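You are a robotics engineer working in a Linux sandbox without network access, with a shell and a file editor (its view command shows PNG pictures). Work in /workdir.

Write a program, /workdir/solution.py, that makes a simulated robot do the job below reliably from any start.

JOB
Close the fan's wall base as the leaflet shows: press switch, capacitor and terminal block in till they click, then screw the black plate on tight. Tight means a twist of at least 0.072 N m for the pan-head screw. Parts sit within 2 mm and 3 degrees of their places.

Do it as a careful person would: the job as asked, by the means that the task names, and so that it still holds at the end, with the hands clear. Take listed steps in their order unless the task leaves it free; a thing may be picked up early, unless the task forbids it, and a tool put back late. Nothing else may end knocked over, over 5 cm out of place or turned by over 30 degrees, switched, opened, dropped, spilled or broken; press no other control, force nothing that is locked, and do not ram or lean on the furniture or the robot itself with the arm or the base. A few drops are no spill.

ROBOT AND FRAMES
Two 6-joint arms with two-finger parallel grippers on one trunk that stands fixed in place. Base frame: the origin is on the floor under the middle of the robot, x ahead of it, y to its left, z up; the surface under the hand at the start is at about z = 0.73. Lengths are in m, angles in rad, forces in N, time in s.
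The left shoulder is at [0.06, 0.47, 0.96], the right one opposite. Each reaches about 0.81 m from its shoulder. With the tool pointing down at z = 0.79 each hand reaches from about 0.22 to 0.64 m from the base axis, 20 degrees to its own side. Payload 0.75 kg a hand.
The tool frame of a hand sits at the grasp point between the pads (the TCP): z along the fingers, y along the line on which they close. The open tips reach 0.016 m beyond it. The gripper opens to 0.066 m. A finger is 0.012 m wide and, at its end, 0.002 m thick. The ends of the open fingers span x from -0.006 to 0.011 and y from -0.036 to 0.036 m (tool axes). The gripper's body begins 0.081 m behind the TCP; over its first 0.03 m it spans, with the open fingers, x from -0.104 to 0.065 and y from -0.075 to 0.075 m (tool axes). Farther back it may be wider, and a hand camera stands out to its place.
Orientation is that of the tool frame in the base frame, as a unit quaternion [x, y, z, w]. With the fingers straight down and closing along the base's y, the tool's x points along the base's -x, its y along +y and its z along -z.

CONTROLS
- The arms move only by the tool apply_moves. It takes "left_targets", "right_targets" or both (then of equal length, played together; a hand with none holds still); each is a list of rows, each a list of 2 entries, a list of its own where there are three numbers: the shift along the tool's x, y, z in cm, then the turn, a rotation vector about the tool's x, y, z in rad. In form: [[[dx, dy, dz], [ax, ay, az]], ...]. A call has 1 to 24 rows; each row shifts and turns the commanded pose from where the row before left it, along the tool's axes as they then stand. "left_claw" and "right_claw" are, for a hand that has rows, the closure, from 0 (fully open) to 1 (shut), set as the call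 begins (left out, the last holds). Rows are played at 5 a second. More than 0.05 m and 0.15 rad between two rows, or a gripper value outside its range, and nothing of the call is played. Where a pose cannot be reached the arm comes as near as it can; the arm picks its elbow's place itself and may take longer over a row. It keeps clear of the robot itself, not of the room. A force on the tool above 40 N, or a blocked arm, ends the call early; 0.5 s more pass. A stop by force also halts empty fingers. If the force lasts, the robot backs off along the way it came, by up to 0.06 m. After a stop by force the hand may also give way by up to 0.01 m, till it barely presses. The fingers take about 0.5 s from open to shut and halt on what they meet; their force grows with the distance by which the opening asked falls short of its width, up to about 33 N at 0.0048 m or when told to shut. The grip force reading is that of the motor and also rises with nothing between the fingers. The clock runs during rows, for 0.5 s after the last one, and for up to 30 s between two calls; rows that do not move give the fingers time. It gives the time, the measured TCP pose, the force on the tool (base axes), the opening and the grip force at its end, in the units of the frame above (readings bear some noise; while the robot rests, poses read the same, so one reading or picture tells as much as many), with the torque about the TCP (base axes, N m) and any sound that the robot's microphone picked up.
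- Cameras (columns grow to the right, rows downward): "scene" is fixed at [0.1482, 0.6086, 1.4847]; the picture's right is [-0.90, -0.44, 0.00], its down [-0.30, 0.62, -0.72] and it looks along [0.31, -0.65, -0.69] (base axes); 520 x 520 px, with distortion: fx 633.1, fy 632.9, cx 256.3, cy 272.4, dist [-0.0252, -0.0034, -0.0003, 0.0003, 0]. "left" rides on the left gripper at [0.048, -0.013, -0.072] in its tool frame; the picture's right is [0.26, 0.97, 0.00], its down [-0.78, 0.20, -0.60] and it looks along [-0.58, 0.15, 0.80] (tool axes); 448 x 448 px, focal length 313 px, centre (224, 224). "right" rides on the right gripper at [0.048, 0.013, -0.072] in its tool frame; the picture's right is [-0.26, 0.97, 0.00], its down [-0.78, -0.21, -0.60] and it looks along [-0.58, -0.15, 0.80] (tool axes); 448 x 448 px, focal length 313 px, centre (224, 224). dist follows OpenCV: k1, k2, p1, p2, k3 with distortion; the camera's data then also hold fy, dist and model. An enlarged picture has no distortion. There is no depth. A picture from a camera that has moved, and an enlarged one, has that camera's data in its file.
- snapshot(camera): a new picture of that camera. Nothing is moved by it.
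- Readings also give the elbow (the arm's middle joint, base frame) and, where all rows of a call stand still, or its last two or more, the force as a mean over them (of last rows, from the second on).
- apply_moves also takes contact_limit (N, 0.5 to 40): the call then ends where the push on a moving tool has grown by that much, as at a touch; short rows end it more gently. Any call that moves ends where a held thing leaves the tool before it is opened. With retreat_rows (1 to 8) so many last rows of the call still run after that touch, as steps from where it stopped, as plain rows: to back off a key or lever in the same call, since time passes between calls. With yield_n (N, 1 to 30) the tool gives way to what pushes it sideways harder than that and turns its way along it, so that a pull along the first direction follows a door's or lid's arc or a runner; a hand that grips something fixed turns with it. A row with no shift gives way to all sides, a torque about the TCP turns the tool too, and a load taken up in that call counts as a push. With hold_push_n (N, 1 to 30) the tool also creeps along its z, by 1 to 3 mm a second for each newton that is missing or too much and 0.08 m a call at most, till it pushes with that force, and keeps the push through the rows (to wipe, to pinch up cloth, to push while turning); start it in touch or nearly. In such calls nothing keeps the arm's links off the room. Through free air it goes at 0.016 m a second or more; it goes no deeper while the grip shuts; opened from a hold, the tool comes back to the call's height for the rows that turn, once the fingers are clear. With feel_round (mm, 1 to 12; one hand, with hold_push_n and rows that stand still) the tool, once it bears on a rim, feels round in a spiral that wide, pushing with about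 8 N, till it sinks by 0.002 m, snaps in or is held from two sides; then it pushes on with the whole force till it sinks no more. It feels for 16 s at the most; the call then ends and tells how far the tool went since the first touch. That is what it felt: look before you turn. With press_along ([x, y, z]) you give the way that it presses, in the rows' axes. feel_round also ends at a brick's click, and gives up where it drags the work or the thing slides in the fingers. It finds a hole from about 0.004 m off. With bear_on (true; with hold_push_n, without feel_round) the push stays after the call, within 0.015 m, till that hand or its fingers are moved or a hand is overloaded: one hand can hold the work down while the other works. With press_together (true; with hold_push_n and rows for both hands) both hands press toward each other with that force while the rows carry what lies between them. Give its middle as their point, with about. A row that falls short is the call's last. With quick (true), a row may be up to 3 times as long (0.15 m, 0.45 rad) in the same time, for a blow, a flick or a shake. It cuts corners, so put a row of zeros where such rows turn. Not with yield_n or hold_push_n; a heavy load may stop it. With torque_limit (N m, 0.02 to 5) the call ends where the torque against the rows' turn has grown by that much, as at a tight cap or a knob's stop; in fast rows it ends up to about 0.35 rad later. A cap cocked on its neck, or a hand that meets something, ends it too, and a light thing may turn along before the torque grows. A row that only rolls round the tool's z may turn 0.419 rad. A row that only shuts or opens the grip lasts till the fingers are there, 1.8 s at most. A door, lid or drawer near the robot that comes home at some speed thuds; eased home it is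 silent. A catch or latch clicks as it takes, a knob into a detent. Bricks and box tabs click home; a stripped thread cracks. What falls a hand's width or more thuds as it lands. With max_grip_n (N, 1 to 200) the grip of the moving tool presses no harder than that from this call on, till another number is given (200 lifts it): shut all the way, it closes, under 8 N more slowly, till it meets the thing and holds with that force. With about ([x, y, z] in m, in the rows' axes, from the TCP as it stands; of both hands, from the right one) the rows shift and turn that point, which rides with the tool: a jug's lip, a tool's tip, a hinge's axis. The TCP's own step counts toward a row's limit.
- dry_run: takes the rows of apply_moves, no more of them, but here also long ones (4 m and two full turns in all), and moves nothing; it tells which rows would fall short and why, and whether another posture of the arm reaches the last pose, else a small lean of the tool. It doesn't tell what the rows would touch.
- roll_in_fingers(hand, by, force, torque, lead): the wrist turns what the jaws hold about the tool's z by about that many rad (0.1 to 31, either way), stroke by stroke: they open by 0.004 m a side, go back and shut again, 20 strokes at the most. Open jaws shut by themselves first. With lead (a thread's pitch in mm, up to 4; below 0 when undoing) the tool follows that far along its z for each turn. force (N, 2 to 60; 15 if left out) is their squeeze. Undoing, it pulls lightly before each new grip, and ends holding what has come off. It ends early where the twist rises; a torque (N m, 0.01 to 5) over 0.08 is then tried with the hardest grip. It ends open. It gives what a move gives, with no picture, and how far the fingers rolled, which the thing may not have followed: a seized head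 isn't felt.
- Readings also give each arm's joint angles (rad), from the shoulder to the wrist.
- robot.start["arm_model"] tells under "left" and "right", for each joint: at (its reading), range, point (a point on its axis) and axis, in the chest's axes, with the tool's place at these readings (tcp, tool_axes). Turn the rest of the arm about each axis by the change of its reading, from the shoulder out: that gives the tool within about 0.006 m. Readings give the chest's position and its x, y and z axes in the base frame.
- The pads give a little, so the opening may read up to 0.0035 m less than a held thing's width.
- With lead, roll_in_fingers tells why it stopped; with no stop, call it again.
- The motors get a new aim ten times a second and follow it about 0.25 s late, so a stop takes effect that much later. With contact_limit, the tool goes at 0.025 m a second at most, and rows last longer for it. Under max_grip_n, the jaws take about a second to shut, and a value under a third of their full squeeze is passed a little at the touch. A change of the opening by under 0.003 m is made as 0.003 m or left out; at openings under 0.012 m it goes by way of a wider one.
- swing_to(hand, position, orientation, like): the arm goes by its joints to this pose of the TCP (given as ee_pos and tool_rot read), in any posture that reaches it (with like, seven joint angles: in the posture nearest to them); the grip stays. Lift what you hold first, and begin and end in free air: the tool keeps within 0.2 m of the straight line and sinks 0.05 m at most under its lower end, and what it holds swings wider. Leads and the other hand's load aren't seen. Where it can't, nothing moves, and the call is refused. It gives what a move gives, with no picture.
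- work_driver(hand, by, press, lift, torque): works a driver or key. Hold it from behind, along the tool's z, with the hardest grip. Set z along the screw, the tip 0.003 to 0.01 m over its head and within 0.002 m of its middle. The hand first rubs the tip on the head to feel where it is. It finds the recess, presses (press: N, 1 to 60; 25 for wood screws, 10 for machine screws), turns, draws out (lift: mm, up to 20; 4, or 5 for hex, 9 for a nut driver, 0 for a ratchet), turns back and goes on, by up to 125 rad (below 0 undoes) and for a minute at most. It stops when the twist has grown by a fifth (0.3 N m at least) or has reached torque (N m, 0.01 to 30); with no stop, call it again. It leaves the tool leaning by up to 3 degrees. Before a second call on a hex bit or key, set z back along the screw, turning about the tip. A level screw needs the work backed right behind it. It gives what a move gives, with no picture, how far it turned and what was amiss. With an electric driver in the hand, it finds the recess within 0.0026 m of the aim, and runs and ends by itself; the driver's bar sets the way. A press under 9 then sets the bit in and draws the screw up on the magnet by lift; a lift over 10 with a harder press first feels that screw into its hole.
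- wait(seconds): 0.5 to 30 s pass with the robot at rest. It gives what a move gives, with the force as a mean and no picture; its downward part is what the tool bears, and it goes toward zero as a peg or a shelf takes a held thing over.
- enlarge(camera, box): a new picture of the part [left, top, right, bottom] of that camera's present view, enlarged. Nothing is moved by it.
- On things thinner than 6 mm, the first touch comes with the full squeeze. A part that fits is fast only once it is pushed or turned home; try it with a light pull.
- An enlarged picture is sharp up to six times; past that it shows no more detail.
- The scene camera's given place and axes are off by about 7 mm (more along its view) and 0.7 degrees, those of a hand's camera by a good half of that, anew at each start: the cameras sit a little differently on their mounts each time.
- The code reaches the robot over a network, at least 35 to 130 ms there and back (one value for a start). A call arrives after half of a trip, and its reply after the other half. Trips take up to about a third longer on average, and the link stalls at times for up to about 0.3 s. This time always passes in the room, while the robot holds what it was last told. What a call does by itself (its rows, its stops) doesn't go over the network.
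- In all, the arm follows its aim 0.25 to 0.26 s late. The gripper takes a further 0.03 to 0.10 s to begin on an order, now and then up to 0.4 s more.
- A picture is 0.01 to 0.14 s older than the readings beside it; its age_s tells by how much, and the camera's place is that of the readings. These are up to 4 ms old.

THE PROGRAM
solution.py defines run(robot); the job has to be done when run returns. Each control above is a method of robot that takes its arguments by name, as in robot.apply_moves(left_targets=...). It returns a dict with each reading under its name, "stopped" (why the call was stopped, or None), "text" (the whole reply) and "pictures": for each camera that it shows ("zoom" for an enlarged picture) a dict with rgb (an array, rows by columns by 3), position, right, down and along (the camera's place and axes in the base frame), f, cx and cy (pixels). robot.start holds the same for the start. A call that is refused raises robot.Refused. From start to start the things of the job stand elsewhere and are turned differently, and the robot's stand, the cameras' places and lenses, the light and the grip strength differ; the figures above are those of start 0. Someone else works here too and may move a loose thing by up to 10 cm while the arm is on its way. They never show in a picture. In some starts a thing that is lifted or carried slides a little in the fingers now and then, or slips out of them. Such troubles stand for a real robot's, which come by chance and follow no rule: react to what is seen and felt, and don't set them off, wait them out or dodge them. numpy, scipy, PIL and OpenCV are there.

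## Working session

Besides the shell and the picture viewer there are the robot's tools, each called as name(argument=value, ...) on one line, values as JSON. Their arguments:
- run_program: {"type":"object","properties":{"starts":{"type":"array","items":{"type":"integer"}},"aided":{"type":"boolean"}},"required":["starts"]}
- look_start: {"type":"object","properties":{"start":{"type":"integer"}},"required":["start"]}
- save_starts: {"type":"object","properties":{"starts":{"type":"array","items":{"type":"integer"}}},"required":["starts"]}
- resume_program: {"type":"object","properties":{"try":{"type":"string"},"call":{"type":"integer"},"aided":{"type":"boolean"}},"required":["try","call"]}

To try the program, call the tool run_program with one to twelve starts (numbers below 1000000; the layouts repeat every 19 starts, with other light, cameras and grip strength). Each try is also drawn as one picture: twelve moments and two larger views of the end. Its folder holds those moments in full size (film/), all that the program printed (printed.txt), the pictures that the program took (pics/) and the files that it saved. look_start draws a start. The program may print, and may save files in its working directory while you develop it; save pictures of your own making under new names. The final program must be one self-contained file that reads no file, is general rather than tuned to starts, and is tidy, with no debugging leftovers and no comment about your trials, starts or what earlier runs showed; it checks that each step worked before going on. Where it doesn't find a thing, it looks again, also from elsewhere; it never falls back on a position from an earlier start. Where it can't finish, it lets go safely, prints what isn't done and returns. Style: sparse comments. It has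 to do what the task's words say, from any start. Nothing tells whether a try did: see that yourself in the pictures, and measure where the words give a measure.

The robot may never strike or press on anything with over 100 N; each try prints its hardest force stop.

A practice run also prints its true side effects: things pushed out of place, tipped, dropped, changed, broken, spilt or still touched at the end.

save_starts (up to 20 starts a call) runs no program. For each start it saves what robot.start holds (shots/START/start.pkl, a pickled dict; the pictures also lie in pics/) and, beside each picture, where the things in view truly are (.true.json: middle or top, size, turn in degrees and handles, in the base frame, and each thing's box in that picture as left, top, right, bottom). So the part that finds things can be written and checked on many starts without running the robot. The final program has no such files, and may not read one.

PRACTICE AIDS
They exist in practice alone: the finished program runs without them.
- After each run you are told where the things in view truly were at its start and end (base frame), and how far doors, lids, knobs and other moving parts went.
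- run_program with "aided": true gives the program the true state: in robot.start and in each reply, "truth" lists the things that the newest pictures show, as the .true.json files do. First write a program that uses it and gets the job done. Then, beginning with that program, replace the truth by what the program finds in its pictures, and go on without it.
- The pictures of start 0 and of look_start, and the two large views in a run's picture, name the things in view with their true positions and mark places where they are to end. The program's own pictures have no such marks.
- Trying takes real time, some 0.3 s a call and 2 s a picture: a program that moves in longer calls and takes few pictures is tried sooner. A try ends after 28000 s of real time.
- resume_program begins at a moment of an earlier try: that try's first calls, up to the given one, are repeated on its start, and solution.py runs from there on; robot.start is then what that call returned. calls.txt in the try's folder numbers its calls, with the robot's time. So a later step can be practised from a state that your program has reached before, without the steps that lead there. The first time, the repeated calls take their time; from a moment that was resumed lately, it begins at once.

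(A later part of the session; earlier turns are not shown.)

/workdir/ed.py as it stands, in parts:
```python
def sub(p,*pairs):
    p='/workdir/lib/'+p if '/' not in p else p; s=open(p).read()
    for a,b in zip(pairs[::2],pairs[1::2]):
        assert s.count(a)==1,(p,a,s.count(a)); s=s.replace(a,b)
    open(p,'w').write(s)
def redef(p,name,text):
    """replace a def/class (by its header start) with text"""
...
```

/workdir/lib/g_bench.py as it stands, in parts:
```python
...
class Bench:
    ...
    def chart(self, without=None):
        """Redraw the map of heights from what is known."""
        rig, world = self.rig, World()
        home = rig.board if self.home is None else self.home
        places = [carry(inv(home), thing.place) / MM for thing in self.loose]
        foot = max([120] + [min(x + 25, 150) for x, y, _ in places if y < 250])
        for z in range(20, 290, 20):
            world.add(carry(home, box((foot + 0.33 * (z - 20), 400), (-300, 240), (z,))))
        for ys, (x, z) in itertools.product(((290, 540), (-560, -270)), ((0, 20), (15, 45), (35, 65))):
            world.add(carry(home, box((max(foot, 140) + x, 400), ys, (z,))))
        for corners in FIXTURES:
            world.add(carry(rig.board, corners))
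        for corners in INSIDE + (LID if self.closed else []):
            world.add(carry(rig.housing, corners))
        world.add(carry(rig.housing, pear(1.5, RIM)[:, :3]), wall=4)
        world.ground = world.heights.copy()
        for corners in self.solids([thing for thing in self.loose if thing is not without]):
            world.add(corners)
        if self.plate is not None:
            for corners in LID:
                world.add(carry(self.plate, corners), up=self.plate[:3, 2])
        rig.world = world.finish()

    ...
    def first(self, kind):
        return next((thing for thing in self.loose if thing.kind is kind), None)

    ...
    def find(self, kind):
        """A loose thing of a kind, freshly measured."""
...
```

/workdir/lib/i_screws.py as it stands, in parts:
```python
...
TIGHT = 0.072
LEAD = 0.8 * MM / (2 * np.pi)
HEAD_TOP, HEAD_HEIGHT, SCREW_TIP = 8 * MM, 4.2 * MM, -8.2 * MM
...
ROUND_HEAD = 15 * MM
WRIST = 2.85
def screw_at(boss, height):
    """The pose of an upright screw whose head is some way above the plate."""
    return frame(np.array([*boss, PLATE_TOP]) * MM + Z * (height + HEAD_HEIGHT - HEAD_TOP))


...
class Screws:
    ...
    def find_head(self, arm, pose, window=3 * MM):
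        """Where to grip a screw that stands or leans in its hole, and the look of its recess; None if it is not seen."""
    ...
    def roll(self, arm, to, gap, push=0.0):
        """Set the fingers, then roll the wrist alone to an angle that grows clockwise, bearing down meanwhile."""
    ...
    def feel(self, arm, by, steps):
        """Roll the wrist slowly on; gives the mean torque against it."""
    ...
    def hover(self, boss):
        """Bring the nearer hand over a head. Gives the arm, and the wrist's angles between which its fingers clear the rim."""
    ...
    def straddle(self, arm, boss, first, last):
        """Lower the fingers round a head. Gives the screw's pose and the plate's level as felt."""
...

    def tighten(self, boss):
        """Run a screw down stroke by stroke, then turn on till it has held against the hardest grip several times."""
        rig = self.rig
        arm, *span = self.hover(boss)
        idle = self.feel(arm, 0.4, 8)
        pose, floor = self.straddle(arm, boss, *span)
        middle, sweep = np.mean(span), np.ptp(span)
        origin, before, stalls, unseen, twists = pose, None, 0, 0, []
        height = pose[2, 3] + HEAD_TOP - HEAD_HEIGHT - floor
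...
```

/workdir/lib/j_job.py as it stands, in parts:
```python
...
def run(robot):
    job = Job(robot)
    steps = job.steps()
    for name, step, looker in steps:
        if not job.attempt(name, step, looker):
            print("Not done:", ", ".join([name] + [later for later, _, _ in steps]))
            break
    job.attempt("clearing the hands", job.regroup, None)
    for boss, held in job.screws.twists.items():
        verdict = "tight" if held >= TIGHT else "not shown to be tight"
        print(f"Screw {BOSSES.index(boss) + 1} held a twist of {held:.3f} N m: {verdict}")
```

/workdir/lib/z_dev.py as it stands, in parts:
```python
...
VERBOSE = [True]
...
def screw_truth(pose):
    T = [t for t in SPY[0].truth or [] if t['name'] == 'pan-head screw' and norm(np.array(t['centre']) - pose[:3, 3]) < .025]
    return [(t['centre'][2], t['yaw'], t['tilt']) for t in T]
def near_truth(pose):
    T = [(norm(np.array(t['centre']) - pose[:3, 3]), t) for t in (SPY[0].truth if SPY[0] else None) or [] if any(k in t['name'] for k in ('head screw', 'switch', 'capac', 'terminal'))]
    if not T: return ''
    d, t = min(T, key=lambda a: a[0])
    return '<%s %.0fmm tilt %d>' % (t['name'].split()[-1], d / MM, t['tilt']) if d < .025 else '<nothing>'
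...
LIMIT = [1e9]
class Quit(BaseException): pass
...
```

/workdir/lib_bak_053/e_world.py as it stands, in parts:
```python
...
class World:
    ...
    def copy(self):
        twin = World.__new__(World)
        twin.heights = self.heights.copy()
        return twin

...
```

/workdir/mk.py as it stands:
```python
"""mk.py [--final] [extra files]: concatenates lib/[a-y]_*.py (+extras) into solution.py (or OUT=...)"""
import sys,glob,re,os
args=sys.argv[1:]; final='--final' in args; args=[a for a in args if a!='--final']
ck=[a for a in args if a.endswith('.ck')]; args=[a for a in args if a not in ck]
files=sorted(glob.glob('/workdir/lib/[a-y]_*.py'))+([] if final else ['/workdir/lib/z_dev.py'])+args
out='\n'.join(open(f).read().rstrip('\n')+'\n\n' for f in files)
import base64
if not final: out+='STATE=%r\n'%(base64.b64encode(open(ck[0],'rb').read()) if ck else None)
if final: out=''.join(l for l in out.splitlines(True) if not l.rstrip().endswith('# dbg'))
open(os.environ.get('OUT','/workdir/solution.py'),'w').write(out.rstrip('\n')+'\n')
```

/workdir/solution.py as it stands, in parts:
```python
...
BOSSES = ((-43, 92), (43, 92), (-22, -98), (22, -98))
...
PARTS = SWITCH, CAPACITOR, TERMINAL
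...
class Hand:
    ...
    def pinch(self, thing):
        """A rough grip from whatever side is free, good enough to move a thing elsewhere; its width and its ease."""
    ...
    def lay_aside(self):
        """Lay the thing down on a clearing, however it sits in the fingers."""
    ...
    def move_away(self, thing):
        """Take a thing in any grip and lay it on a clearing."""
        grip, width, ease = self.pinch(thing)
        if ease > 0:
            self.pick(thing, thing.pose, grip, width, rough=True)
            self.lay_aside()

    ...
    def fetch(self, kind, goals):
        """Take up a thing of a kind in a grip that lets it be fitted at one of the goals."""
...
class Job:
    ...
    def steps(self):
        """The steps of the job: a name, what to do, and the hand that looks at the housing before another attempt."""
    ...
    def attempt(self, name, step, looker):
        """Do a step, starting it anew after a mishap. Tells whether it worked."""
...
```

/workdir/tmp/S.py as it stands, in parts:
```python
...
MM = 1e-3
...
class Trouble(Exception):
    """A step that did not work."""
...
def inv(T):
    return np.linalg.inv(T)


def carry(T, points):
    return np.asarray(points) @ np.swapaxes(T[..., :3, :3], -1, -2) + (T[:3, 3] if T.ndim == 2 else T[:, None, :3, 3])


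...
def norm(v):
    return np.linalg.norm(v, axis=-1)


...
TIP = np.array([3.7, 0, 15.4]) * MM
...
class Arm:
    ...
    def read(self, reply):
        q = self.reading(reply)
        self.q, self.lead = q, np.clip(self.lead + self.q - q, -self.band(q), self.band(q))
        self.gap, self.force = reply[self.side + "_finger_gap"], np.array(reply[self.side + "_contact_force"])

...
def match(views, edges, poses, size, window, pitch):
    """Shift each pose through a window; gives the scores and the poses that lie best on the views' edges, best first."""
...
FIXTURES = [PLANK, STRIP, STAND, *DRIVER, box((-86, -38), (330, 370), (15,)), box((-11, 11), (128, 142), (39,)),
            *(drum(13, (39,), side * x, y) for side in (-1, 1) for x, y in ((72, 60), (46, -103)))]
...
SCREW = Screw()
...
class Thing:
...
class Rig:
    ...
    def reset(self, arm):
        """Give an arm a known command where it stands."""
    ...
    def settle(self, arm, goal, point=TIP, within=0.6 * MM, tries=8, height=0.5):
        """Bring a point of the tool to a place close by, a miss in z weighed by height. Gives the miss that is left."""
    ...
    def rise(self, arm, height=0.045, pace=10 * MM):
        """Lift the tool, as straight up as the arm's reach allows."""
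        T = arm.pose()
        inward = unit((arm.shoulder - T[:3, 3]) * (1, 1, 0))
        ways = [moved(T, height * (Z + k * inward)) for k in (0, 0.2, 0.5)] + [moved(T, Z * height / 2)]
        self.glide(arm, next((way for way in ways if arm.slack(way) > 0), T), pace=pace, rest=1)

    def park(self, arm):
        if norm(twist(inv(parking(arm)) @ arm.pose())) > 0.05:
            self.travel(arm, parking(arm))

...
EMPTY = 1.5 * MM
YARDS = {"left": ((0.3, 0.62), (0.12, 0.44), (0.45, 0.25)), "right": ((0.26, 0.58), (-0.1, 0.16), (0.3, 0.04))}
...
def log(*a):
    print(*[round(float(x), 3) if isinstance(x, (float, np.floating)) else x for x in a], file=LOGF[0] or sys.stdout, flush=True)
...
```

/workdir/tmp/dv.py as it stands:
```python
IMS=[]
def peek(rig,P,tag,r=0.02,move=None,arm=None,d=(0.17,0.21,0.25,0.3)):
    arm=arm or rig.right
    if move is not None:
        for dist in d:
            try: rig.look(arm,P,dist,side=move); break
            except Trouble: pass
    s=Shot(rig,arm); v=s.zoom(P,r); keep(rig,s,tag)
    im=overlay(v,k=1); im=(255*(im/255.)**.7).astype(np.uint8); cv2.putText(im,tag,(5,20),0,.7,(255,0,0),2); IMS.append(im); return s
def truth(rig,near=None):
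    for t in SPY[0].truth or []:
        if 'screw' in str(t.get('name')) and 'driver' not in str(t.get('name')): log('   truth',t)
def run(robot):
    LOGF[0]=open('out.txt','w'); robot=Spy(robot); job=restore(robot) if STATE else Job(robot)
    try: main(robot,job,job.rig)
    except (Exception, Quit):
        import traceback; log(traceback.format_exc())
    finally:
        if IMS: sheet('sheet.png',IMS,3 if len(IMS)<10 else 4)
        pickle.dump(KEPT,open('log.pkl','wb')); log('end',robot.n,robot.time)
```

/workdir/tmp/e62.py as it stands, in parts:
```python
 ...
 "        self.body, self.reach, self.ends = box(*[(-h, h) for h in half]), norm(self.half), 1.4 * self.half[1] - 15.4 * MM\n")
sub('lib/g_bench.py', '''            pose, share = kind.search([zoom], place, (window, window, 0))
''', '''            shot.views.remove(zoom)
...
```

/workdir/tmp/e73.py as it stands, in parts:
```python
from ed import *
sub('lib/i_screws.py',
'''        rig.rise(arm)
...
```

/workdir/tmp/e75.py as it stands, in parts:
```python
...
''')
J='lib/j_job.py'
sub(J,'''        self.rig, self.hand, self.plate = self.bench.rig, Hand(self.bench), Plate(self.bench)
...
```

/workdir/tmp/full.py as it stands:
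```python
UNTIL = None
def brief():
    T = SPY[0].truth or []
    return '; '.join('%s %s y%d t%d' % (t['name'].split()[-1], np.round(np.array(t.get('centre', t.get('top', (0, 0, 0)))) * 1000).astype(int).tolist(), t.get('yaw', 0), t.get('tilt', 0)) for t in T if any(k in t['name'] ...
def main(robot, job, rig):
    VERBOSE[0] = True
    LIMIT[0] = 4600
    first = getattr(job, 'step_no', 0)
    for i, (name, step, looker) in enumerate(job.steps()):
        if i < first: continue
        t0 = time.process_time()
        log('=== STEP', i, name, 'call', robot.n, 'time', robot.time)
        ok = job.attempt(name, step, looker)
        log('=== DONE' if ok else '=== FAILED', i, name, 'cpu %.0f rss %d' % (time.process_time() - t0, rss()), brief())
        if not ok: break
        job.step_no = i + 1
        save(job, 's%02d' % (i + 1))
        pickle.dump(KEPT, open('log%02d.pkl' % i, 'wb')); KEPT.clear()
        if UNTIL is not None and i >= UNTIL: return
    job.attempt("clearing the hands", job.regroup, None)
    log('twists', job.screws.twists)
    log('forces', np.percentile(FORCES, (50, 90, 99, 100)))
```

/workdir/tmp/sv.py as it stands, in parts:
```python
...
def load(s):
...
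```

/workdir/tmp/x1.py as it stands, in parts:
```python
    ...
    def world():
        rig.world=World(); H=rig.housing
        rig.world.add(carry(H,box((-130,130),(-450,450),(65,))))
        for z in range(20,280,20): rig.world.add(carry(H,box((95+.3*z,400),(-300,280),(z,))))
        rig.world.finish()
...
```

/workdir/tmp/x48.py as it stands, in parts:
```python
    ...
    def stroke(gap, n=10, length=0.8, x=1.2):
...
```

```bash
cd /workdir && cat > tmp/t83.py <<'EOF'
import glob,re,numpy as np
np.set_printoptions(suppress=True,precision=1,linewidth=200)
R=[]
for f in sorted(glob.glob('runs/0[56]*/out.txt')):
    g=[]
    for l in open(f,errors='ignore'):
        m=re.match(r'\s+grip (\S+) \[.*?\] head in tool \[.*?\] (\S+)',l)
        if m: g.append(float(m[2]))
        m=re.match(r'TWIST (\w+) .* idle (\S+) after \[(.*?)\] \[(.*?)\]',l)
        if m:
            a=np.array(m[3].split(),float); t=np.array(m[4].split(),float)
            if len(t)>=4: R.append((np.median(g[-5:]),float(m[2])*1000,a.mean(),t.mean(),t[0],t[-1],a[0],a[-1])); print(f[5:-8],m[1],'%.1f'%R[-1][0],m[2],t,a)
            g=[]
R=np.array(R); print(np.corrcoef(R.T).round(2)*100); print(np.polyfit(R[:,0],R[:,3]-(R[:,1]+R[:,2])/2,1))
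EOF
python tmp/t83.py
```

```text
068_start100 left 32.6 0.088 [174.1 195.3 192.7 208.9 206.3] [ 50.1  57.8  62.8 101.9]
068_start100 left 32.9 0.077 [157.6 156.9 180.1 180.7 167.5] [72.3 75.6 68.1 59.1]
068_start100 right 32.8 0.100 [235.9 217.6 202.9 209.6 197.8] [128.8 122.  108.1  93.3]
068_start100 right 33.0 0.111 [216.6 203.5 215.2 194.9 225.1] [105.7 127.6 122.6 101. ]
068_start105 left 32.9 0.131 [203.4 223.8 203.9 194.6] [84.7 64.5 91.  95.8]
068_start105 left 33.1 0.081 [231.5 181.8 214.9 183.5 189.5] [ 83.1 115.1 105.1  92.3]
068_start105 right 33.1 0.093 [195.  253.7 229.5 220.2 180.2] [91.1 95.1 78.5 73.3]
068_start105 right 33.2 0.087 [215.4 180.2 154.9 183.3 201.3] [117.8 108.8 113.8 117. ]
068_start107 left 33.0 0.087 [180.7 164.9 174.3 191.4] [ 53.4  69.7  90.5 114.8]
068_start107 left 33.1 0.078 [171.1 157.6 153.2 159.7 166.6] [109.   78.   82.   50.7]
068_start107 right 32.7 0.112 [188.5 171.9 189.  185.5 156.6] [119.2 117.3 142.8 128.1]
068_start107 right 33.3 0.117 [197.9 181.  230.6 235.1 177.1] [ 94.1 114.9 109.2 105.5]
068_start109 left 33.0 0.101 [188.8 183.9 171.7 157.2 161.1] [ 86.1  89.2  83.9 109.6]
068_start109 left 33.0 0.093 [166.9 196.3 183.6 154.3 178.4] [133.2  67.4 119.   99.6]
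068_start38 left 33.3 0.073 [218.4 230.1 209.4 205.5] [107.  103.9 122.1 113.4]
068_start38 left 32.6 0.123 [210.4 214.7 198.9 217.6] [ 89.3  95.5 115.4 122.5]
068_start38 right 32.7 0.098 [266.8 213.6 218.  224.1] [120.9 133.6 100.3  94.4]
068_start38 right 33.1 0.125 [172.4 204.  154.2 194.7 206.5] [112.1 179.4 163.4 142.5]
068_start39 left 33.3 0.091 [171.3 185.4 196.7 211.3 207.8] [71.  53.7 52.4 58.7]
068_start39 left 33.1 0.083 [152.3 172.7 197.3 156.4 166.6] [52.5 64.7 84.2 91.3]
068_start39 right 33.2 0.114 [238.6 227.2 199.3 152.2 179.1] [128.4  87.   90.9 118.2]
068_start39 right 33.4 0.108 [200.3 234.2 201.5 203.5 169.4] [111.1 102.2 105.3 105.8]
068_start40 left 32.6 0.103 [172.6 190.1 193.  205.9 216.5] [121.2  97.8  95.9 133.2]
068_start40 left 32.9 0.098 [206.3 212.7 188.1 206.3 200.2] [111.3 108.5  87.3 139.1]
068_start40 right 32.8 0.095 [225.5 212.  189.5 195.9 282.3 220.9] [120.9 108.1 102.1  93.8]
068_start40 right 33.1 0.104 [188.7 182.4 179.2 183.6 213. ] [130.5 120.6 145.3 114.5]
068_start41 left 32.9 0.074 [212.4 189.3 196.  209.  233.1] [ 82.  107.2  82.2 106.2]
068_start41 left 32.9 0.141 [183.6 202.  169.8 217.2 184.4] [135.9 123.3 134.8 130.6]
068_start41 right 33.0 0.133 [210.9 226.8 188.3 222.8 195.6] [117.8 128.8 113.3 135.8]
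068_start41 right 32.9 0.142 [226.2 227.6 216.  208.6 213.1] [ 96.4 100.3 100.7 114.1]
068_start42 left 33.1 0.079 [135.5 183.9 188.3 197.6] [ 98.   78.4 110.8  81.7]
068_start42 left 33.1 0.111 [165.4 161.8 179.1 170.1 171.8 185.1] [ 91.9  78.5 112.8 151.5]
068_start42 right 32.8 0.119 [177.3 209.9 183.4 200.2 226. ] [70.6 83.9 74.4 87.3]
068_start42 right 33.0 0.114 [219.7 214.1 192.9 181.1 192.7] [78.  76.3 92.6 88. ]
068_start46 left 33.1 0.119 [217.  183.  211.  223.3 204.4] [129.  141.3 122.8 144.9]
068_start46 left 32.9 0.109 [204.7 191.  215.7 202.5] [114.4 115.7 112.7 146.9]
068_start46 right 33.1 0.109 [187.2 208.7 204.3 210.9 212.7] [125.1 102.3 114.3 105.3]
068_start46 right 32.9 0.108 [199.7 223.7 194.2 206.8 207.3] [ 98.5 101.3 119.  126.3]
068_start55 left 33.1 0.096 [195.4 163.5 217.2 181.4 167. ] [ 84.9 105.4  89.2  75.6]
068_start55 left 33.0 0.112 [182.2 226.  230.3 231.2 227.1] [120.1 114.9 106.5 131.7]
068_start55 right 33.0 0.122 [230.2 233.8 218.8 195.4] [104.6  97.5  78.5 128.1]
068_start55 right 33.0 0.104 [189.5 155.4 172.5 196.4 200.1] [113.5  95.4 132.1 108.3]
068_start56 left 33.1 0.069 [185.3 191.9 197.5 208.  192.3] [126.1 102.5 101.  116.9]
068_start56 left 33.3 0.089 [162.4 193.4 192.2 151.2 162.6 169.2] [73.5 80.8 76.6 70.5]
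068_start56 right 32.9 0.063 [216.4 200.1 229.6 201.8 161.2] [86.8 84.1 93.5 73.2]
068_start56 right 33.2 0.103 [196.7 169.4 165.1 185.5 179.3] [ 92.8 105.6  95.  104.4]
[[100. -16.  -5. -24. -15. -34.   0. -17.]
 [-16. 100.  46.  31.  21.  21.  28.  52.]
 [ -5.  46. 100.  29.  30.  28.  81.  77.]
 [-24.  31.  29. 100.  74.  62.  28.  23.]
 [-15.  21.  30.  74. 100.  28.  31.  17.]
 [-34.  21.  28.  62.  28. 100.  18.  30.]
 [  0.  28.  81.  28.  31.  18. 100.  44.]
 [-17.  52.  77.  23.  17.  30.  44. 100.]]
[-10.2 429.5]
```

```bash
cd /workdir && cat > tmp/e76.py <<'EOF'
from ed import *
S='lib/i_screws.py'
redef(S,'    def tighten(','''    def twist_on(self, arm, start, length):
        """Turn at a head with the hardest grip. Gives the grip's width, and the torque beyond that of an idle stroke."""
        self.roll(arm, start, 0.0)
        torque, width = self.feel(arm, length, 5), arm.gap
        self.roll(arm, start, ROUND_HEAD)
        return width, torque - self.feel(arm, length, 5)

    def tighten(self, boss):
        """Run a screw down stroke by stroke, then turn on till the strokes that it withstands show it to be tight."""
        rig = self.rig
        arm, *span = self.hover(boss)
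        pose, floor = self.straddle(arm, boss, *span)
        middle, sweep = np.mean(span), np.ptp(span)
        origin, before, felt, stalled, unseen, twists = pose, None, None, False, 0, []
        height = pose[2, 3] + HEAD_TOP - HEAD_HEIGHT - floor
        for count in range(80):
            strokes = [(0, 2 * WRIST, 1.9), (middle, 0.75 * np.pi, 0.65 if sweep > 2.3 else 9), (middle, 1.14, 0.5)]
            centre, length = next(((c, a) for c, a, least in strokes if height > least * MM and not stalled), (middle, np.pi / 4))
            last = length == np.pi / 4
            self.roll(arm, centre - length / 2, ROUND_HEAD)
            found = self.find_head(arm, pose)
            unseen = 0 if found else unseen + 1
            if unseen > 3:
                raise Trouble("a screw's head cannot be seen")
            pose, look = found or (pose, None)
            if norm((pose - origin)[:2, 3]) > 8 * MM:
                raise Trouble("the housing is being dragged along")
            height = pose[2, 3] + HEAD_TOP - HEAD_HEIGHT - floor
            likeness = 0 if before is None or look is None else before @ look
            if likeness > 0.35 and (last or height < 1.2 * MM):
                stalled, twists = True, twists + [felt] * (felt is not None)
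            log("stroke %.2f height %.2f like %.2f stalled %d" % (length, height / MM, likeness, stalled), (pose - origin)[:2, 3] * 1000, np.array(twists) * 1000, screw_truth(pose))  # dbg
            if len(twists) >= 5 and np.mean(twists) >= TIGHT + 0.03 / len(twists) or len(twists) >= 16:
                break
            before = felt = None
            level = max(height + 0.3 * MM, 2.9 * MM) if length > np.pi else max(height, 0) + 0.7 * MM
            pads = np.array([(2 if last else 0.7) * MM, 0, TIP[2]])
            if rig.settle(arm, np.r_[pose[:2, 3], floor + level], pads, height=1.2) > 2 * MM:
                log("   not there")  # dbg
                rig.reset(arm)
                continue
            log("   at", (carry(arm.pose(), Z * TIP[2]) - np.r_[pose[:2, 3], floor]) * 1000)  # dbg
            try:
                if last and stalled:
                    width, felt = self.twist_on(arm, centre - length / 2, length)
                else:
                    self.roll(arm, centre + length / 2, 0.0, min(2.5 + count / 3, 6) * (length > np.pi and height > 3.5 * MM))
                    width = arm.gap
            except Trouble as trouble:
                log("stroke:", trouble)  # dbg
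                width, look = arm.gap, None
            log("   grip %.1f" % (width / MM), (carry(arm.pose(), Z * TIP[2]) - np.r_[pose[:2, 3], floor]) * 1000, "head in tool", carry(inv(arm.pose()), carry(pose, Z * 5 * MM)) * 1000, arm.force)  # dbg
            if not found and width < EMPTY:
                raise Trouble("the fingers have lost a screw's head")
            before = look if 6.8 * MM < width < 9 * MM else None
            height -= length * LEAD
        log("TWIST", arm.side, boss, np.array(twists) * 1000)  # dbg
        rig.rise(arm)
        if len(twists) < 5 or height > 2 * MM:
            raise Trouble("a screw does not go home")
        self.twists[boss] = np.mean(twists)
        self.bench.fitted.append(Thing(SCREW, screw_at(boss, 0)))
        self.bench.chart()
        if arm is rig.right:
            rig.park(arm)
''')
sub('lib/j_job.py','held a twist of {held:.3f}','held a twist of about {held:.3f}')
B='lib/g_bench.py'
s=open(B).read()
a=s.index("        home = rig.board if self.home is None else self.home\n"); b=s.index("        for corners in FIXTURES:")
guess=s[a:b]; s=s[:a]+s[b:]
s=s.replace("        world.ground = world.heights.copy()\n","        world.ground = world.heights.copy()\n"+guess)
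open(B,'w').write(s)
EOF
cat ed.py; PYTHONPATH=. python tmp/e76.py && sed -n 8,40p lib/g_bench.py && tail -75 lib/i_screws.py | head -20; grep -n "\.ground" lib/*.py | cut -c1-170
```

```text
def sub(p,*pairs):
    p='/workdir/lib/'+p if '/' not in p else p; s=open(p).read()
    for a,b in zip(pairs[::2],pairs[1::2]):
        assert s.count(a)==1,(p,a,s.count(a)); s=s.replace(a,b)
    open(p,'w').write(s)
def redef(p,name,text):
    """replace a def/class (by its header start) with text"""
    p='/workdir/lib/'+p if '/' not in p else p; L=open(p).read().split('\n'); i=[k for k,l in enumerate(L) if l.lstrip().startswith(name)]; assert len(i)==1,(name,i); i=i[0]
    ind=len(L[i])-len(L[i].lstrip()); j=i+1
    while j<len(L) and (not L[j].strip() or len(L[j])-len(L[j].lstrip())>ind): j+=1
    while not L[j-1].strip(): j-=1
    if not text.strip():
        while j<len(L) and not L[j].strip(): j+=1
        L[i:j]=[]
    else: L[i:j]=text.strip('\n').split('\n')
    open(p,'w').write('\n'.join(L).rstrip('\n')+'\n')
lib/e_world.py:35:        self.ground = self.heights
lib/g_bench.py:28:        world.ground = world.heights.copy()
lib/g_bench.py:109:            place = ray[np.argmax(ray[:, 2] - 0.5 * kind.reach < rig.world.level(ray, rig.world.ground) + MM)]
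lib/g_bench.py:155:        self.lost = np.r_[place[:2], min(self.rig.world.level(place, self.rig.world.ground) + 0.4 * kind.reach, place[2])]
lib/g_bench.py:181:                    thing.pose, thing.plain = self.grounded(kind, pose), thing.plain or share
lib/g_bench.py:193:        if norm(tilt) < (22 if np.ptp(world.level(around, world.ground)) < MM else 6) * DEG:
lib/g_bench.py:196:        gaps = corners[:, 2] - world.level(corners, world.ground)Traceback (most recent call last):
  File "/workdir/tmp/e76.py", line 3, in <module>
    redef(S,'    def tighten(','''    def twist_on(self, arm, start, length):
    ~~~~~^^^^^^^^^^^^^^^^^^^^^^^^^^^^^^^^^^^^^^^^^^^^^^^^^^^^^^^^^^^^^^^^^^^^
            """Turn at a head with the hardest grip. Gives the grip's width, and the torque beyond that of an idle stroke."""
            ^^^^^^^^^^^^^^^^^^^^^^^^^^^^^^^^^^^^^^^^^^^^^^^^^^^^^^^^^^^^^^^^^^^^^^^^^^^^^^^^^^^^^^^^^^^^^^^^^^^^^^^^^^^^^^^^^
    ...<62 lines>...
                rig.park(arm)
                ^^^^^^^^^^^^^
    ''')
    ^^^^
  File "/workdir/ed.py", line 8, in redef
    p='/workdir/lib/'+p if '/' not in p else p; L=open(p).read().split('\n'); i=[k for k,l in enumerate(L) if l.lstrip().startswith(name)]; assert len(i)==1,(name,i); i=i[0]
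                                                                                                                                                   ^^^^^^^^^
AssertionError: ('    def tighten(', [])
```

```bash
cd /workdir && sed -i "s/redef(S,'    def tighten('/redef(S,'def tighten('/" tmp/e76.py && PYTHONPATH=. python tmp/e76.py && sed -n 12,38p lib/g_bench.py && cat > tmp/x110.py <<'EOF'
def main(robot, job, rig):
    VERBOSE[0] = True
    LIMIT[0] = 1800
    for i, (name, step, looker) in enumerate(job.steps()):
        log('=== STEP', i, name, 'call', robot.n, 'time', robot.time)
        if not job.attempt(name, step, looker): raise Quit()
        if i == 2: break
    hand, helper, bench = job.hand, job.hand.helper, job.bench
    kind = (SCREW, SCREW, *PARTS)[int(robot.start['left_ee_pos'][0] * 1e4) % 5]
    own = dict(YARDS)
    def away():
        thing = bench.find(kind)
        YARDS['left'] = own['right']
        try: hand.move_away(thing)
        finally: YARDS.update(own)
    def far():
        thing = bench.find(kind)
        log('helper pinch', helper.pinch(thing)[1:], thing.place * 1000, near_truth(thing.pose))
        YARDS['right'] = ((0.54, 0.6), (-0.16, -0.05), (0.57, -0.1))
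        try:
            rig.park(rig.left); helper.move_away(thing); rig.park(rig.right)
        finally: YARDS.update(own)
    def back():
        thing = bench.first(kind); bench.loose = [t for t in bench.loose if t is thing or t.kind is not kind] + [t for t in bench.loose if t is not thing and t.kind is kind]
        seat = screw_at(BOSSES[0], 6 * MM) if kind is SCREW else kind.seat
        hand.fetch(kind, lambda: [rig.housing @ seat @ spin for spin in kind.spins])
        log('held', rig.left.gap); hand.lay_aside()
    for name, step in (('away', away), ('far', far), ('back', back)):
        log('=== TEST', name, kind.name, 'call', robot.n, 'time', robot.time)
        ok = job.attempt(name, step, rig.left)
        log('=== RESULT', ok, [(t.kind.name, (t.place * 1000).round()) for t in bench.loose][:2], brief())
        if not ok: break
    raise Quit()
_run = run
def run(robot):
    _run(robot)
    raise RuntimeError("development test")
EOF
python mk.py --final && python chk.py solution.py --unused; cp solution.py tmp/final_071.py; awk 'length>130' solution.py | wc -l; python mk.py tmp/dv.py tmp/full.py tmp/x110.py && python chk.py solution.py; python - <<'EOF'
import pickle
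for n in range(19):
    s=pickle.load(open(f'/workdir/shots/{n}/start.pkl','rb')); print(n,int(s['left_ee_pos'][0]*1e4)%5,end=' | ')
EOF
```

```text
    def chart(self, without=None):
        """Redraw the map of heights from what is known."""
        rig, world = self.rig, World()
        for corners in FIXTURES:
            world.add(carry(rig.board, corners))
        for corners in INSIDE + (LID if self.closed else []):
            world.add(carry(rig.housing, corners))
        world.add(carry(rig.housing, pear(1.5, RIM)[:, :3]), wall=4)
        world.ground = world.heights.copy()
        home = rig.board if self.home is None else self.home
        places = [carry(inv(home), thing.place) / MM for thing in self.loose]
        foot = max([120] + [min(x + 25, 150) for x, y, _ in places if y < 250])
        for z in range(20, 290, 20):
            world.add(carry(home, box((foot + 0.33 * (z - 20), 400), (-300, 240), (z,))))
        for ys, (x, z) in itertools.product(((290, 540), (-560, -270)), ((0, 20), (15, 45), (35, 65))):
            world.add(carry(home, box((max(foot, 140) + x, 400), ys, (z,))))
        for corners in self.solids([thing for thing in self.loose if thing is not without]):
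            world.add(corners)
        if self.plate is not None:
            for corners in LID:
                world.add(carry(self.plate, corners), up=self.plate[:3, 2])
        rig.world = world.finish()

    def solids(self, loose):
        return ([carry(self.rig.housing, corners) for thing in self.fitted for corners in thing.solids()]
                + [corners for thing in loose for corners in thing.solids()])
unused local views in right_way_up 786
unused local view in housing_edges 1357
unused local T in housing_edges 1357
unused name Exception
0
0 3 | 1 2 | 2 1 | 3 3 | 4 0 | 5 4 | 6 3 | 7 4 | 8 2 | 9 3 | 10 3 | 11 0 | 12 4 | 13 0 | 14 1 | 15 3 | 16 1 | 17 1 | 18 1 | 
```

run_program(starts=[4,11,14,17,1,3], aided=true)

```text
start 4: the program crashed; ended at 540 s after 326 calls; force stops 1, the hardest at 40 N; side effects: none; picture: runs/071_start4/film.png
truly, at the start (base frame, m): black hanger plate middle [0.453, -0.48, 0.748], turned -105.0 degrees; rotary switch block middle [0.535, 0.052, 0.761], turned -117.0 degrees; plug-in capacitor middle [0.549, 0.179, 0.746], turned -123.0 degrees; terminal block middle [0.469, 0.218, 0.747], turned -166.0 degrees; pan-head screw middle [0.407, 0.019, 0.742], turned -69.0 degrees; pan-head screw middle [0.356, -0.01, 0.733], turned -27.0 degrees; pan-head screw middle [0.552, 0.24, 0.742], turned 70.0 degrees; pan-head screw middle [0.521, 0.244, 0.742], turned -113.0 degrees; green screwdriver middle [0.401, 0.147, 0.754], turned -90.0 degrees; open base housing middle [0.463, -0.154, 0.769], turned -90.0 degrees; cradle board middle [0.463, -0.158, 0.749], turned -90.0 degrees; wall base leaflet middle [0.688, -0.142, 0.863], turned -87.0 degrees
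truly, at the end (base frame, m): black hanger plate middle [0.385, -0.298, 0.748], turned -107.0 degrees; rotary switch block middle [0.56, 0.026, 0.747], turned -84.0 degrees; plug-in capacitor middle [0.504, 0.356, 0.746], turned -125.0 degrees; terminal block middle [0.425, 0.398, 0.747], turned -168.0 degrees; pan-head screw middle [0.355, 0.201, 0.742], turned -71.0 degrees; pan-head screw middle [0.474, 0.28, 0.742], turned -59.0 degrees; green screwdriver middle [0.353, 0.33, 0.754], turned -92.0 degrees; blue shorts middle [0.702, 0.233, 0.763], its own corners (two of the hem, then the upper outer ends) [[0.754, 0.224, 0.731], [0.749, 0.341, 0.731], [0.641, 0.356, 0.733], [0.614, 0.206, 0.733]], the middle of its top edge [0.685, 0.311, 0.731], 18% lying open; open base housing middle [0.404, 0.028, 0.769], turned -93.0 degrees; cradle board middle [0.404, 0.023, 0.749], turned -92.0 degrees; yellow t-shirt middle [0.68, -0.553, 0.765], its own corners (two of the hem, then the upper outer ends) [[0.76, -0.557, 0.732], [0.684, -0.576, 0.731], [0.663, -0.454, 0.731], [0.74, -0.626, 0.733]], the middle of its top edge [0.588, -0.5, 0.732], 17% lying open
bringing the board near: a move was stopped: stopped in row 3 (right hand): the force on the tool passed its limit at 40 N (the readings are from after the stop); the commanded pose is now the measured one
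Traceback (most recent call last):
  File "solution.py", line 2722, in run
    raise RuntimeError("development test")
RuntimeError: development test

start 11: the program crashed; ended at 494 s after 298 calls; force stops 0; side effects: none; picture: runs/071_start11/film.png
truly, at the start (base frame, m): black hanger plate middle [0.513, -0.353, 0.748], turned -90.0 degrees; rotary switch block middle [0.568, 0.147, 0.761], turned -90.0 degrees; plug-in capacitor middle [0.575, 0.253, 0.746], turned 91.0 degrees; terminal block middle [0.583, 0.346, 0.747], turned -134.0 degrees; pan-head screw middle [0.533, 0.292, 0.743], turned -178.0 degrees; pan-head screw middle [0.536, 0.342, 0.743], turned -19.0 degrees; pan-head screw middle [0.549, 0.194, 0.743], turned 150.0 degrees; pan-head screw middle [0.625, 0.128, 0.733], turned -113.0 degrees; green screwdriver middle [0.451, 0.247, 0.754], turned -90.0 degrees; open base housing middle [0.513, -0.054, 0.769], turned -90.0 degrees; cradle board middle [0.513, -0.058, 0.749], turned -90.0 degrees
truly, at the end (base frame, m): black hanger plate middle [0.381, -0.271, 0.748], turned -93.0 degrees; rotary switch block middle [0.467, 0.223, 0.761], turned -94.0 degrees; plug-in capacitor middle [0.483, 0.328, 0.746], turned 87.0 degrees; terminal block middle [0.499, 0.42, 0.747], turned -138.0 degrees; pan-head screw middle [0.443, 0.371, 0.742], turned 129.0 degrees; pan-head screw middle [0.556, 0.232, 0.733], turned 129.0 degrees; pan-head screw middle [0.453, 0.272, 0.742], turned 97.0 degrees; pan-head screw middle [0.625, 0.128, 0.733], turned -113.0 degrees; blue shorts middle [0.752, 0.333, 0.763], its own corners (two of the hem, then the upper outer ends) [[0.804, 0.324, 0.731], [0.799, 0.441,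 0.731], [0.691, 0.456, 0.733], [0.664, 0.306, 0.733]], the middle of its top edge [0.735, 0.411, 0.731], 18% lying open; green screwdriver middle [0.357, 0.332, 0.754], turned -94.0 degrees; open base housing middle [0.397, 0.029, 0.769], turned -94.0 degrees; cradle board middle [0.397, 0.023, 0.749], turned -94.0 degrees; wall base leaflet middle [0.757, -0.111, 0.863], turned -94.0 degrees
away: the screw cannot be laid down
away: the screw cannot be laid down
Traceback (most recent call last):
  File "solution.py", line 2722, in run
    raise RuntimeError("development test")
RuntimeError: development test

start 14: the program crashed; ended at 1078 s after 605 calls; force stops 0; side effects: wb screw0 is still touched; picture: runs/071_start14/film.png
truly, at the start (base frame, m): black hanger plate middle [0.463, -0.403, 0.748], turned -90.0 degrees; rotary switch block middle [0.522, 0.166, 0.756], turned 141.0 degrees; plug-in capacitor middle [0.572, 0.205, 0.741], turned -81.0 degrees; terminal block middle [0.476, 0.262, 0.747], turned 175.0 degrees; pan-head screw middle [0.554, 0.044, 0.742], turned 47.0 degrees; pan-head screw middle [0.569, 0.141, 0.733], turned 22.0 degrees; pan-head screw middle [0.567, 0.096, 0.733], turned -85.0 degrees; pan-head screw middle [0.532, 0.06, 0.742], turned 18.0 degrees; green screwdriver middle [0.401, 0.197, 0.754], turned -90.0 degrees; open base housing middle [0.463, -0.104, 0.769], turned -90.0 degrees; cradle board middle [0.463, -0.108, 0.749], turned -90.0 degrees; wall base leaflet middle [0.705, -0.164, 0.863], turned -96.0 degrees
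truly, at the end (base frame, m): black hanger plate middle [0.404, -0.277, 0.748], turned -93.0 degrees; rotary switch block middle [0.497, 0.288, 0.756], turned 138.0 degrees; plug-in capacitor middle [0.574, 0.205, 0.737], turned -77.0 degrees; terminal block middle [0.457, 0.386, 0.747], turned 171.0 degrees; pan-head screw middle [0.252, 0.093, 0.778], turned -37.0 degrees; pan-head screw middle [0.569, 0.141, 0.733], turned 22.0 degrees; pan-head screw middle [0.567, 0.096, 0.733], turned -85.0 degrees; pan-head screw middle [0.5, 0.182, 0.742], turned 34.0 degrees; open base housing middle [0.418, 0.023, 0.769], turned -94.0 degrees; cradle board middle [0.419, 0.018, 0.749], turned -93.0 degrees; green screwdriver middle [0.369, 0.326, 0.754], turned -95.0 degrees; yellow t-shirt middle [0.679, -0.503, 0.765], its own corners (two of the hem, then the upper outer ends) [[0.76, -0.508, 0.732], [0.684, -0.526, 0.731], [0.663, -0.405, 0.731], [0.74, -0.576, 0.733]], the middle of its top edge [0.587, -0.45, 0.732], 17% lying open
back: the screw cannot be laid down
back: the screw cannot be laid down
back: the screw cannot be laid down
back: the screw cannot be laid down
back: the screw cannot be laid down
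back: the screw cannot be laid down
back: the screw cannot be laid down
back: the screw cannot be laid down
back: the screw cannot be laid down
back: the screw cannot be laid down
Traceback (most recent call last):
  File "solution.py", line 2722, in run
    raise RuntimeError("development test")
RuntimeError: development test

start 17: the program crashed; ended at 532 s after 310 calls; force stops 0; side effects: none; picture: runs/071_start17/film.png
truly, at the start (base frame, m): black hanger plate middle [0.484, -0.336, 0.748], turned -179.0 degrees; rotary switch block middle [0.568, 0.147, 0.761], turned -90.0 degrees; plug-in capacitor middle [0.597, 0.236, 0.746], turned -161.0 degrees; terminal block middle [0.571, 0.307, 0.75], turned -90.0 degrees; pan-head screw middle [0.579, 0.267, 0.743], turned -173.0 degrees; pan-head screw middle [0.401, 0.166, 0.733], turned 87.0 degrees; pan-head screw middle [0.615, 0.189, 0.733], turned -25.0 degrees; pan-head screw middle [0.543, 0.303, 0.743], turned 12.0 degrees; open base housing middle [0.513, -0.054, 0.769], turned -90.0 degrees; cradle board middle [0.513, -0.058, 0.749], turned -90.0 degrees; green screwdriver middle [0.451, 0.247, 0.754], turned -90.0 degrees; wall base leaflet middle [0.746, -0.106, 0.863], turned -95.0 degrees
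truly, at the end (base frame, m): black hanger plate middle [0.363, -0.252, 0.748], turned 179.0 degrees; rotary switch block middle [0.462, 0.228, 0.761], turned -92.0 degrees; plug-in capacitor middle [0.497, 0.316, 0.746], turned -163.0 degrees; terminal block middle [0.473, 0.388, 0.75], turned -93.0 degrees; pan-head screw middle [0.479, 0.347, 0.742], turned -126.0 degrees; pan-head screw middle [0.54, 0.238, 0.733], turned -31.0 degrees; pan-head screw middle [0.615, 0.189, 0.733], turned -25.0 degrees; blue shorts middle [0.752, 0.333, 0.763], its own corners (two of the hem, then the upper outer ends) [[0.804, 0.324, 0.731], [0.799, 0.441, 0.731], [0.691, 0.455, 0.733], [0.664, 0.306, 0.733]], the middle of its top edge [0.736, 0.411, 0.731], 18% lying open; open base housing middle [0.4, 0.029, 0.769], turned -92.0 degrees; cradle board middle [0.399, 0.025, 0.749], turned -92.0 degrees; wall base leaflet middle [0.746, -0.106, 0.863], turned -95.0 degrees
away: the screw cannot be laid down
away: the screw cannot be laid down
Traceback (most recent call last):
  File "solution.py", line 2722, in run
    raise RuntimeError("development test")
RuntimeError: development test

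start 1: the program crashed; ended at 528 s after 299 calls; force stops 0; side effects: none; picture: runs/071_start1/film.png
truly, at the start (base frame, m): black hanger plate middle [0.4, -0.345, 0.748], turned 130.0 degrees; rotary switch block middle [0.531, 0.114, 0.756], turned 178.0 degrees; plug-in capacitor middle [0.477, 0.317, 0.746], turned 98.0 degrees; terminal block middle [0.358, 0.087, 0.744], turned -63.0 degrees; pan-head screw middle [0.564, 0.213, 0.738], turned 8.0 degrees; pan-head screw middle [0.561, 0.185, 0.733], turned 155.0 degrees; pan-head screw middle [0.485, 0.145, 0.742], turned 144.0 degrees; pan-head screw middle [0.494, 0.258, 0.742], turned 90.0 degrees; green screwdriver middle [0.401, 0.247, 0.754], turned -90.0 degrees; open base housing middle [0.463, -0.054, 0.769], turned -90.0 degrees; cradle board middle [0.463, -0.058, 0.749], turned -90.0 degrees; blue shorts middle [0.702, 0.333, 0.763], its own corners (two of the hem, then the upper outer ends) [[0.754, 0.324, 0.731], [0.749, 0.441, 0.731], [0.641, 0.456, 0.733], [0.614, 0.306, 0.733]], the middle of its top edge [0.685, 0.411, 0.731], 18% lying open
truly, at the end (base frame, m): black hanger plate middle [0.341, -0.265, 0.748], turned 129.0 degrees; rotary switch block middle [0.488, 0.281, 0.756], turned 173.0 degrees; plug-in capacitor middle [0.437, 0.394, 0.746], turned 96.0 degrees; terminal block middle [0.301, 0.143, 0.743], turned 18.0 degrees; pan-head screw middle [0.561, 0.211, 0.733], turned -121.0 degrees; pan-head screw middle [0.561, 0.185, 0.733], turned 154.0 degrees; pan-head screw middle [0.439, 0.222, 0.742], turned 142.0 degrees; pan-head screw middle [0.452, 0.335, 0.742], turned 88.0 degrees; green screwdriver middle [0.359, 0.327,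 0.754], turned -92.0 degrees; blue shorts middle [0.702, 0.333, 0.763], its own corners (two of the hem, then the upper outer ends) [[0.754, 0.324, 0.731], [0.749, 0.441, 0.731], [0.641, 0.456, 0.733], [0.614, 0.306, 0.733]], the middle of its top edge [0.685, 0.411, 0.731], 18% lying open; open base housing middle [0.41, 0.025, 0.769], turned -92.0 degrees; cradle board middle [0.411, 0.02, 0.749], turned -92.0 degrees; yellow t-shirt middle [0.679, -0.453, 0.765], its own corners (two of the hem, then the upper outer ends) [[0.76, -0.457, 0.732], [0.684, -0.476, 0.731], [0.663, -0.354, 0.731], [0.74, -0.526, 0.733]], the middle of its top edge [0.588, -0.4, 0.732], 17% lying open; wall base leaflet middle [0.709, -0.098, 0.863], turned -96.0 degrees
Traceback (most recent call last):
  File "solution.py", line 2722, in run
    raise RuntimeError("development test")
RuntimeError: development test

start 3: the program crashed; ended at 520 s after 304 calls; force stops 0; side effects: none; picture: runs/071_start3/film.png
truly, at the start (base frame, m): black hanger plate middle [0.406, -0.423, 0.748], turned -153.0 degrees; rotary switch block middle [0.562, 0.085, 0.756], turned 0.0 degrees; plug-in capacitor middle [0.475, 0.285, 0.746], turned 158.0 degrees; terminal block middle [0.531, 0.195, 0.747], turned -61.0 degrees; pan-head screw middle [0.563, 0.146, 0.733], turned 26.0 degrees; pan-head screw middle [0.486, 0.217, 0.742], turned -67.0 degrees; pan-head screw middle [0.374, 0.062, 0.742], turned -156.0 degrees; pan-head screw middle [0.352, 0.038, 0.733], turned -18.0 degrees; open base housing middle [0.463, -0.104, 0.769], turned -90.0 degrees; green screwdriver middle [0.401, 0.197, 0.754], turned -90.0 degrees; cradle board middle [0.463, -0.108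, 0.749], turned -90.0 degrees; wall base leaflet middle [0.72, -0.123, 0.863], turned -91.0 degrees
truly, at the end (base frame, m): black hanger plate middle [0.34, -0.294, 0.748], turned -154.0 degrees; plug-in capacitor middle [0.48, 0.397, 0.746], turned 164.0 degrees; terminal block middle [0.48, 0.321, 0.747], turned -62.0 degrees; pan-head screw middle [0.436, 0.344, 0.742], turned -69.0 degrees; pan-head screw middle [0.32, 0.192, 0.742], turned -59.0 degrees; pan-head screw middle [0.276, 0.016, 0.733], turned 100.0 degrees; green screwdriver middle [0.35, 0.327, 0.754], turned -92.0 degrees; blue shorts middle [0.702, 0.283, 0.763], its own corners (two of the hem, then the upper outer ends) [[0.754, 0.274, 0.731], [0.749, 0.391, 0.731], [0.641, 0.405, 0.733], [0.614, 0.256, 0.733]], the middle of its top edge [0.686, 0.361, 0.731], 18% lying open; open base housing middle [0.403, 0.025, 0.769], turned -92.0 degrees; cradle board middle [0.403, 0.02, 0.749], turned -92.0 degrees; yellow t-shirt middle [0.679, -0.503, 0.765], its own corners (two of the hem, then the upper outer ends) [[0.76, -0.508, 0.732], [0.684, -0.526, 0.731], [0.663, -0.405, 0.731], [0.74, -0.576, 0.733]], the middle of its top edge [0.587, -0.45, 0.732], 17% lying open
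Traceback (most recent call last):
  File "solution.py", line 2722, in run
    raise RuntimeError("development test")
RuntimeError: development test
```

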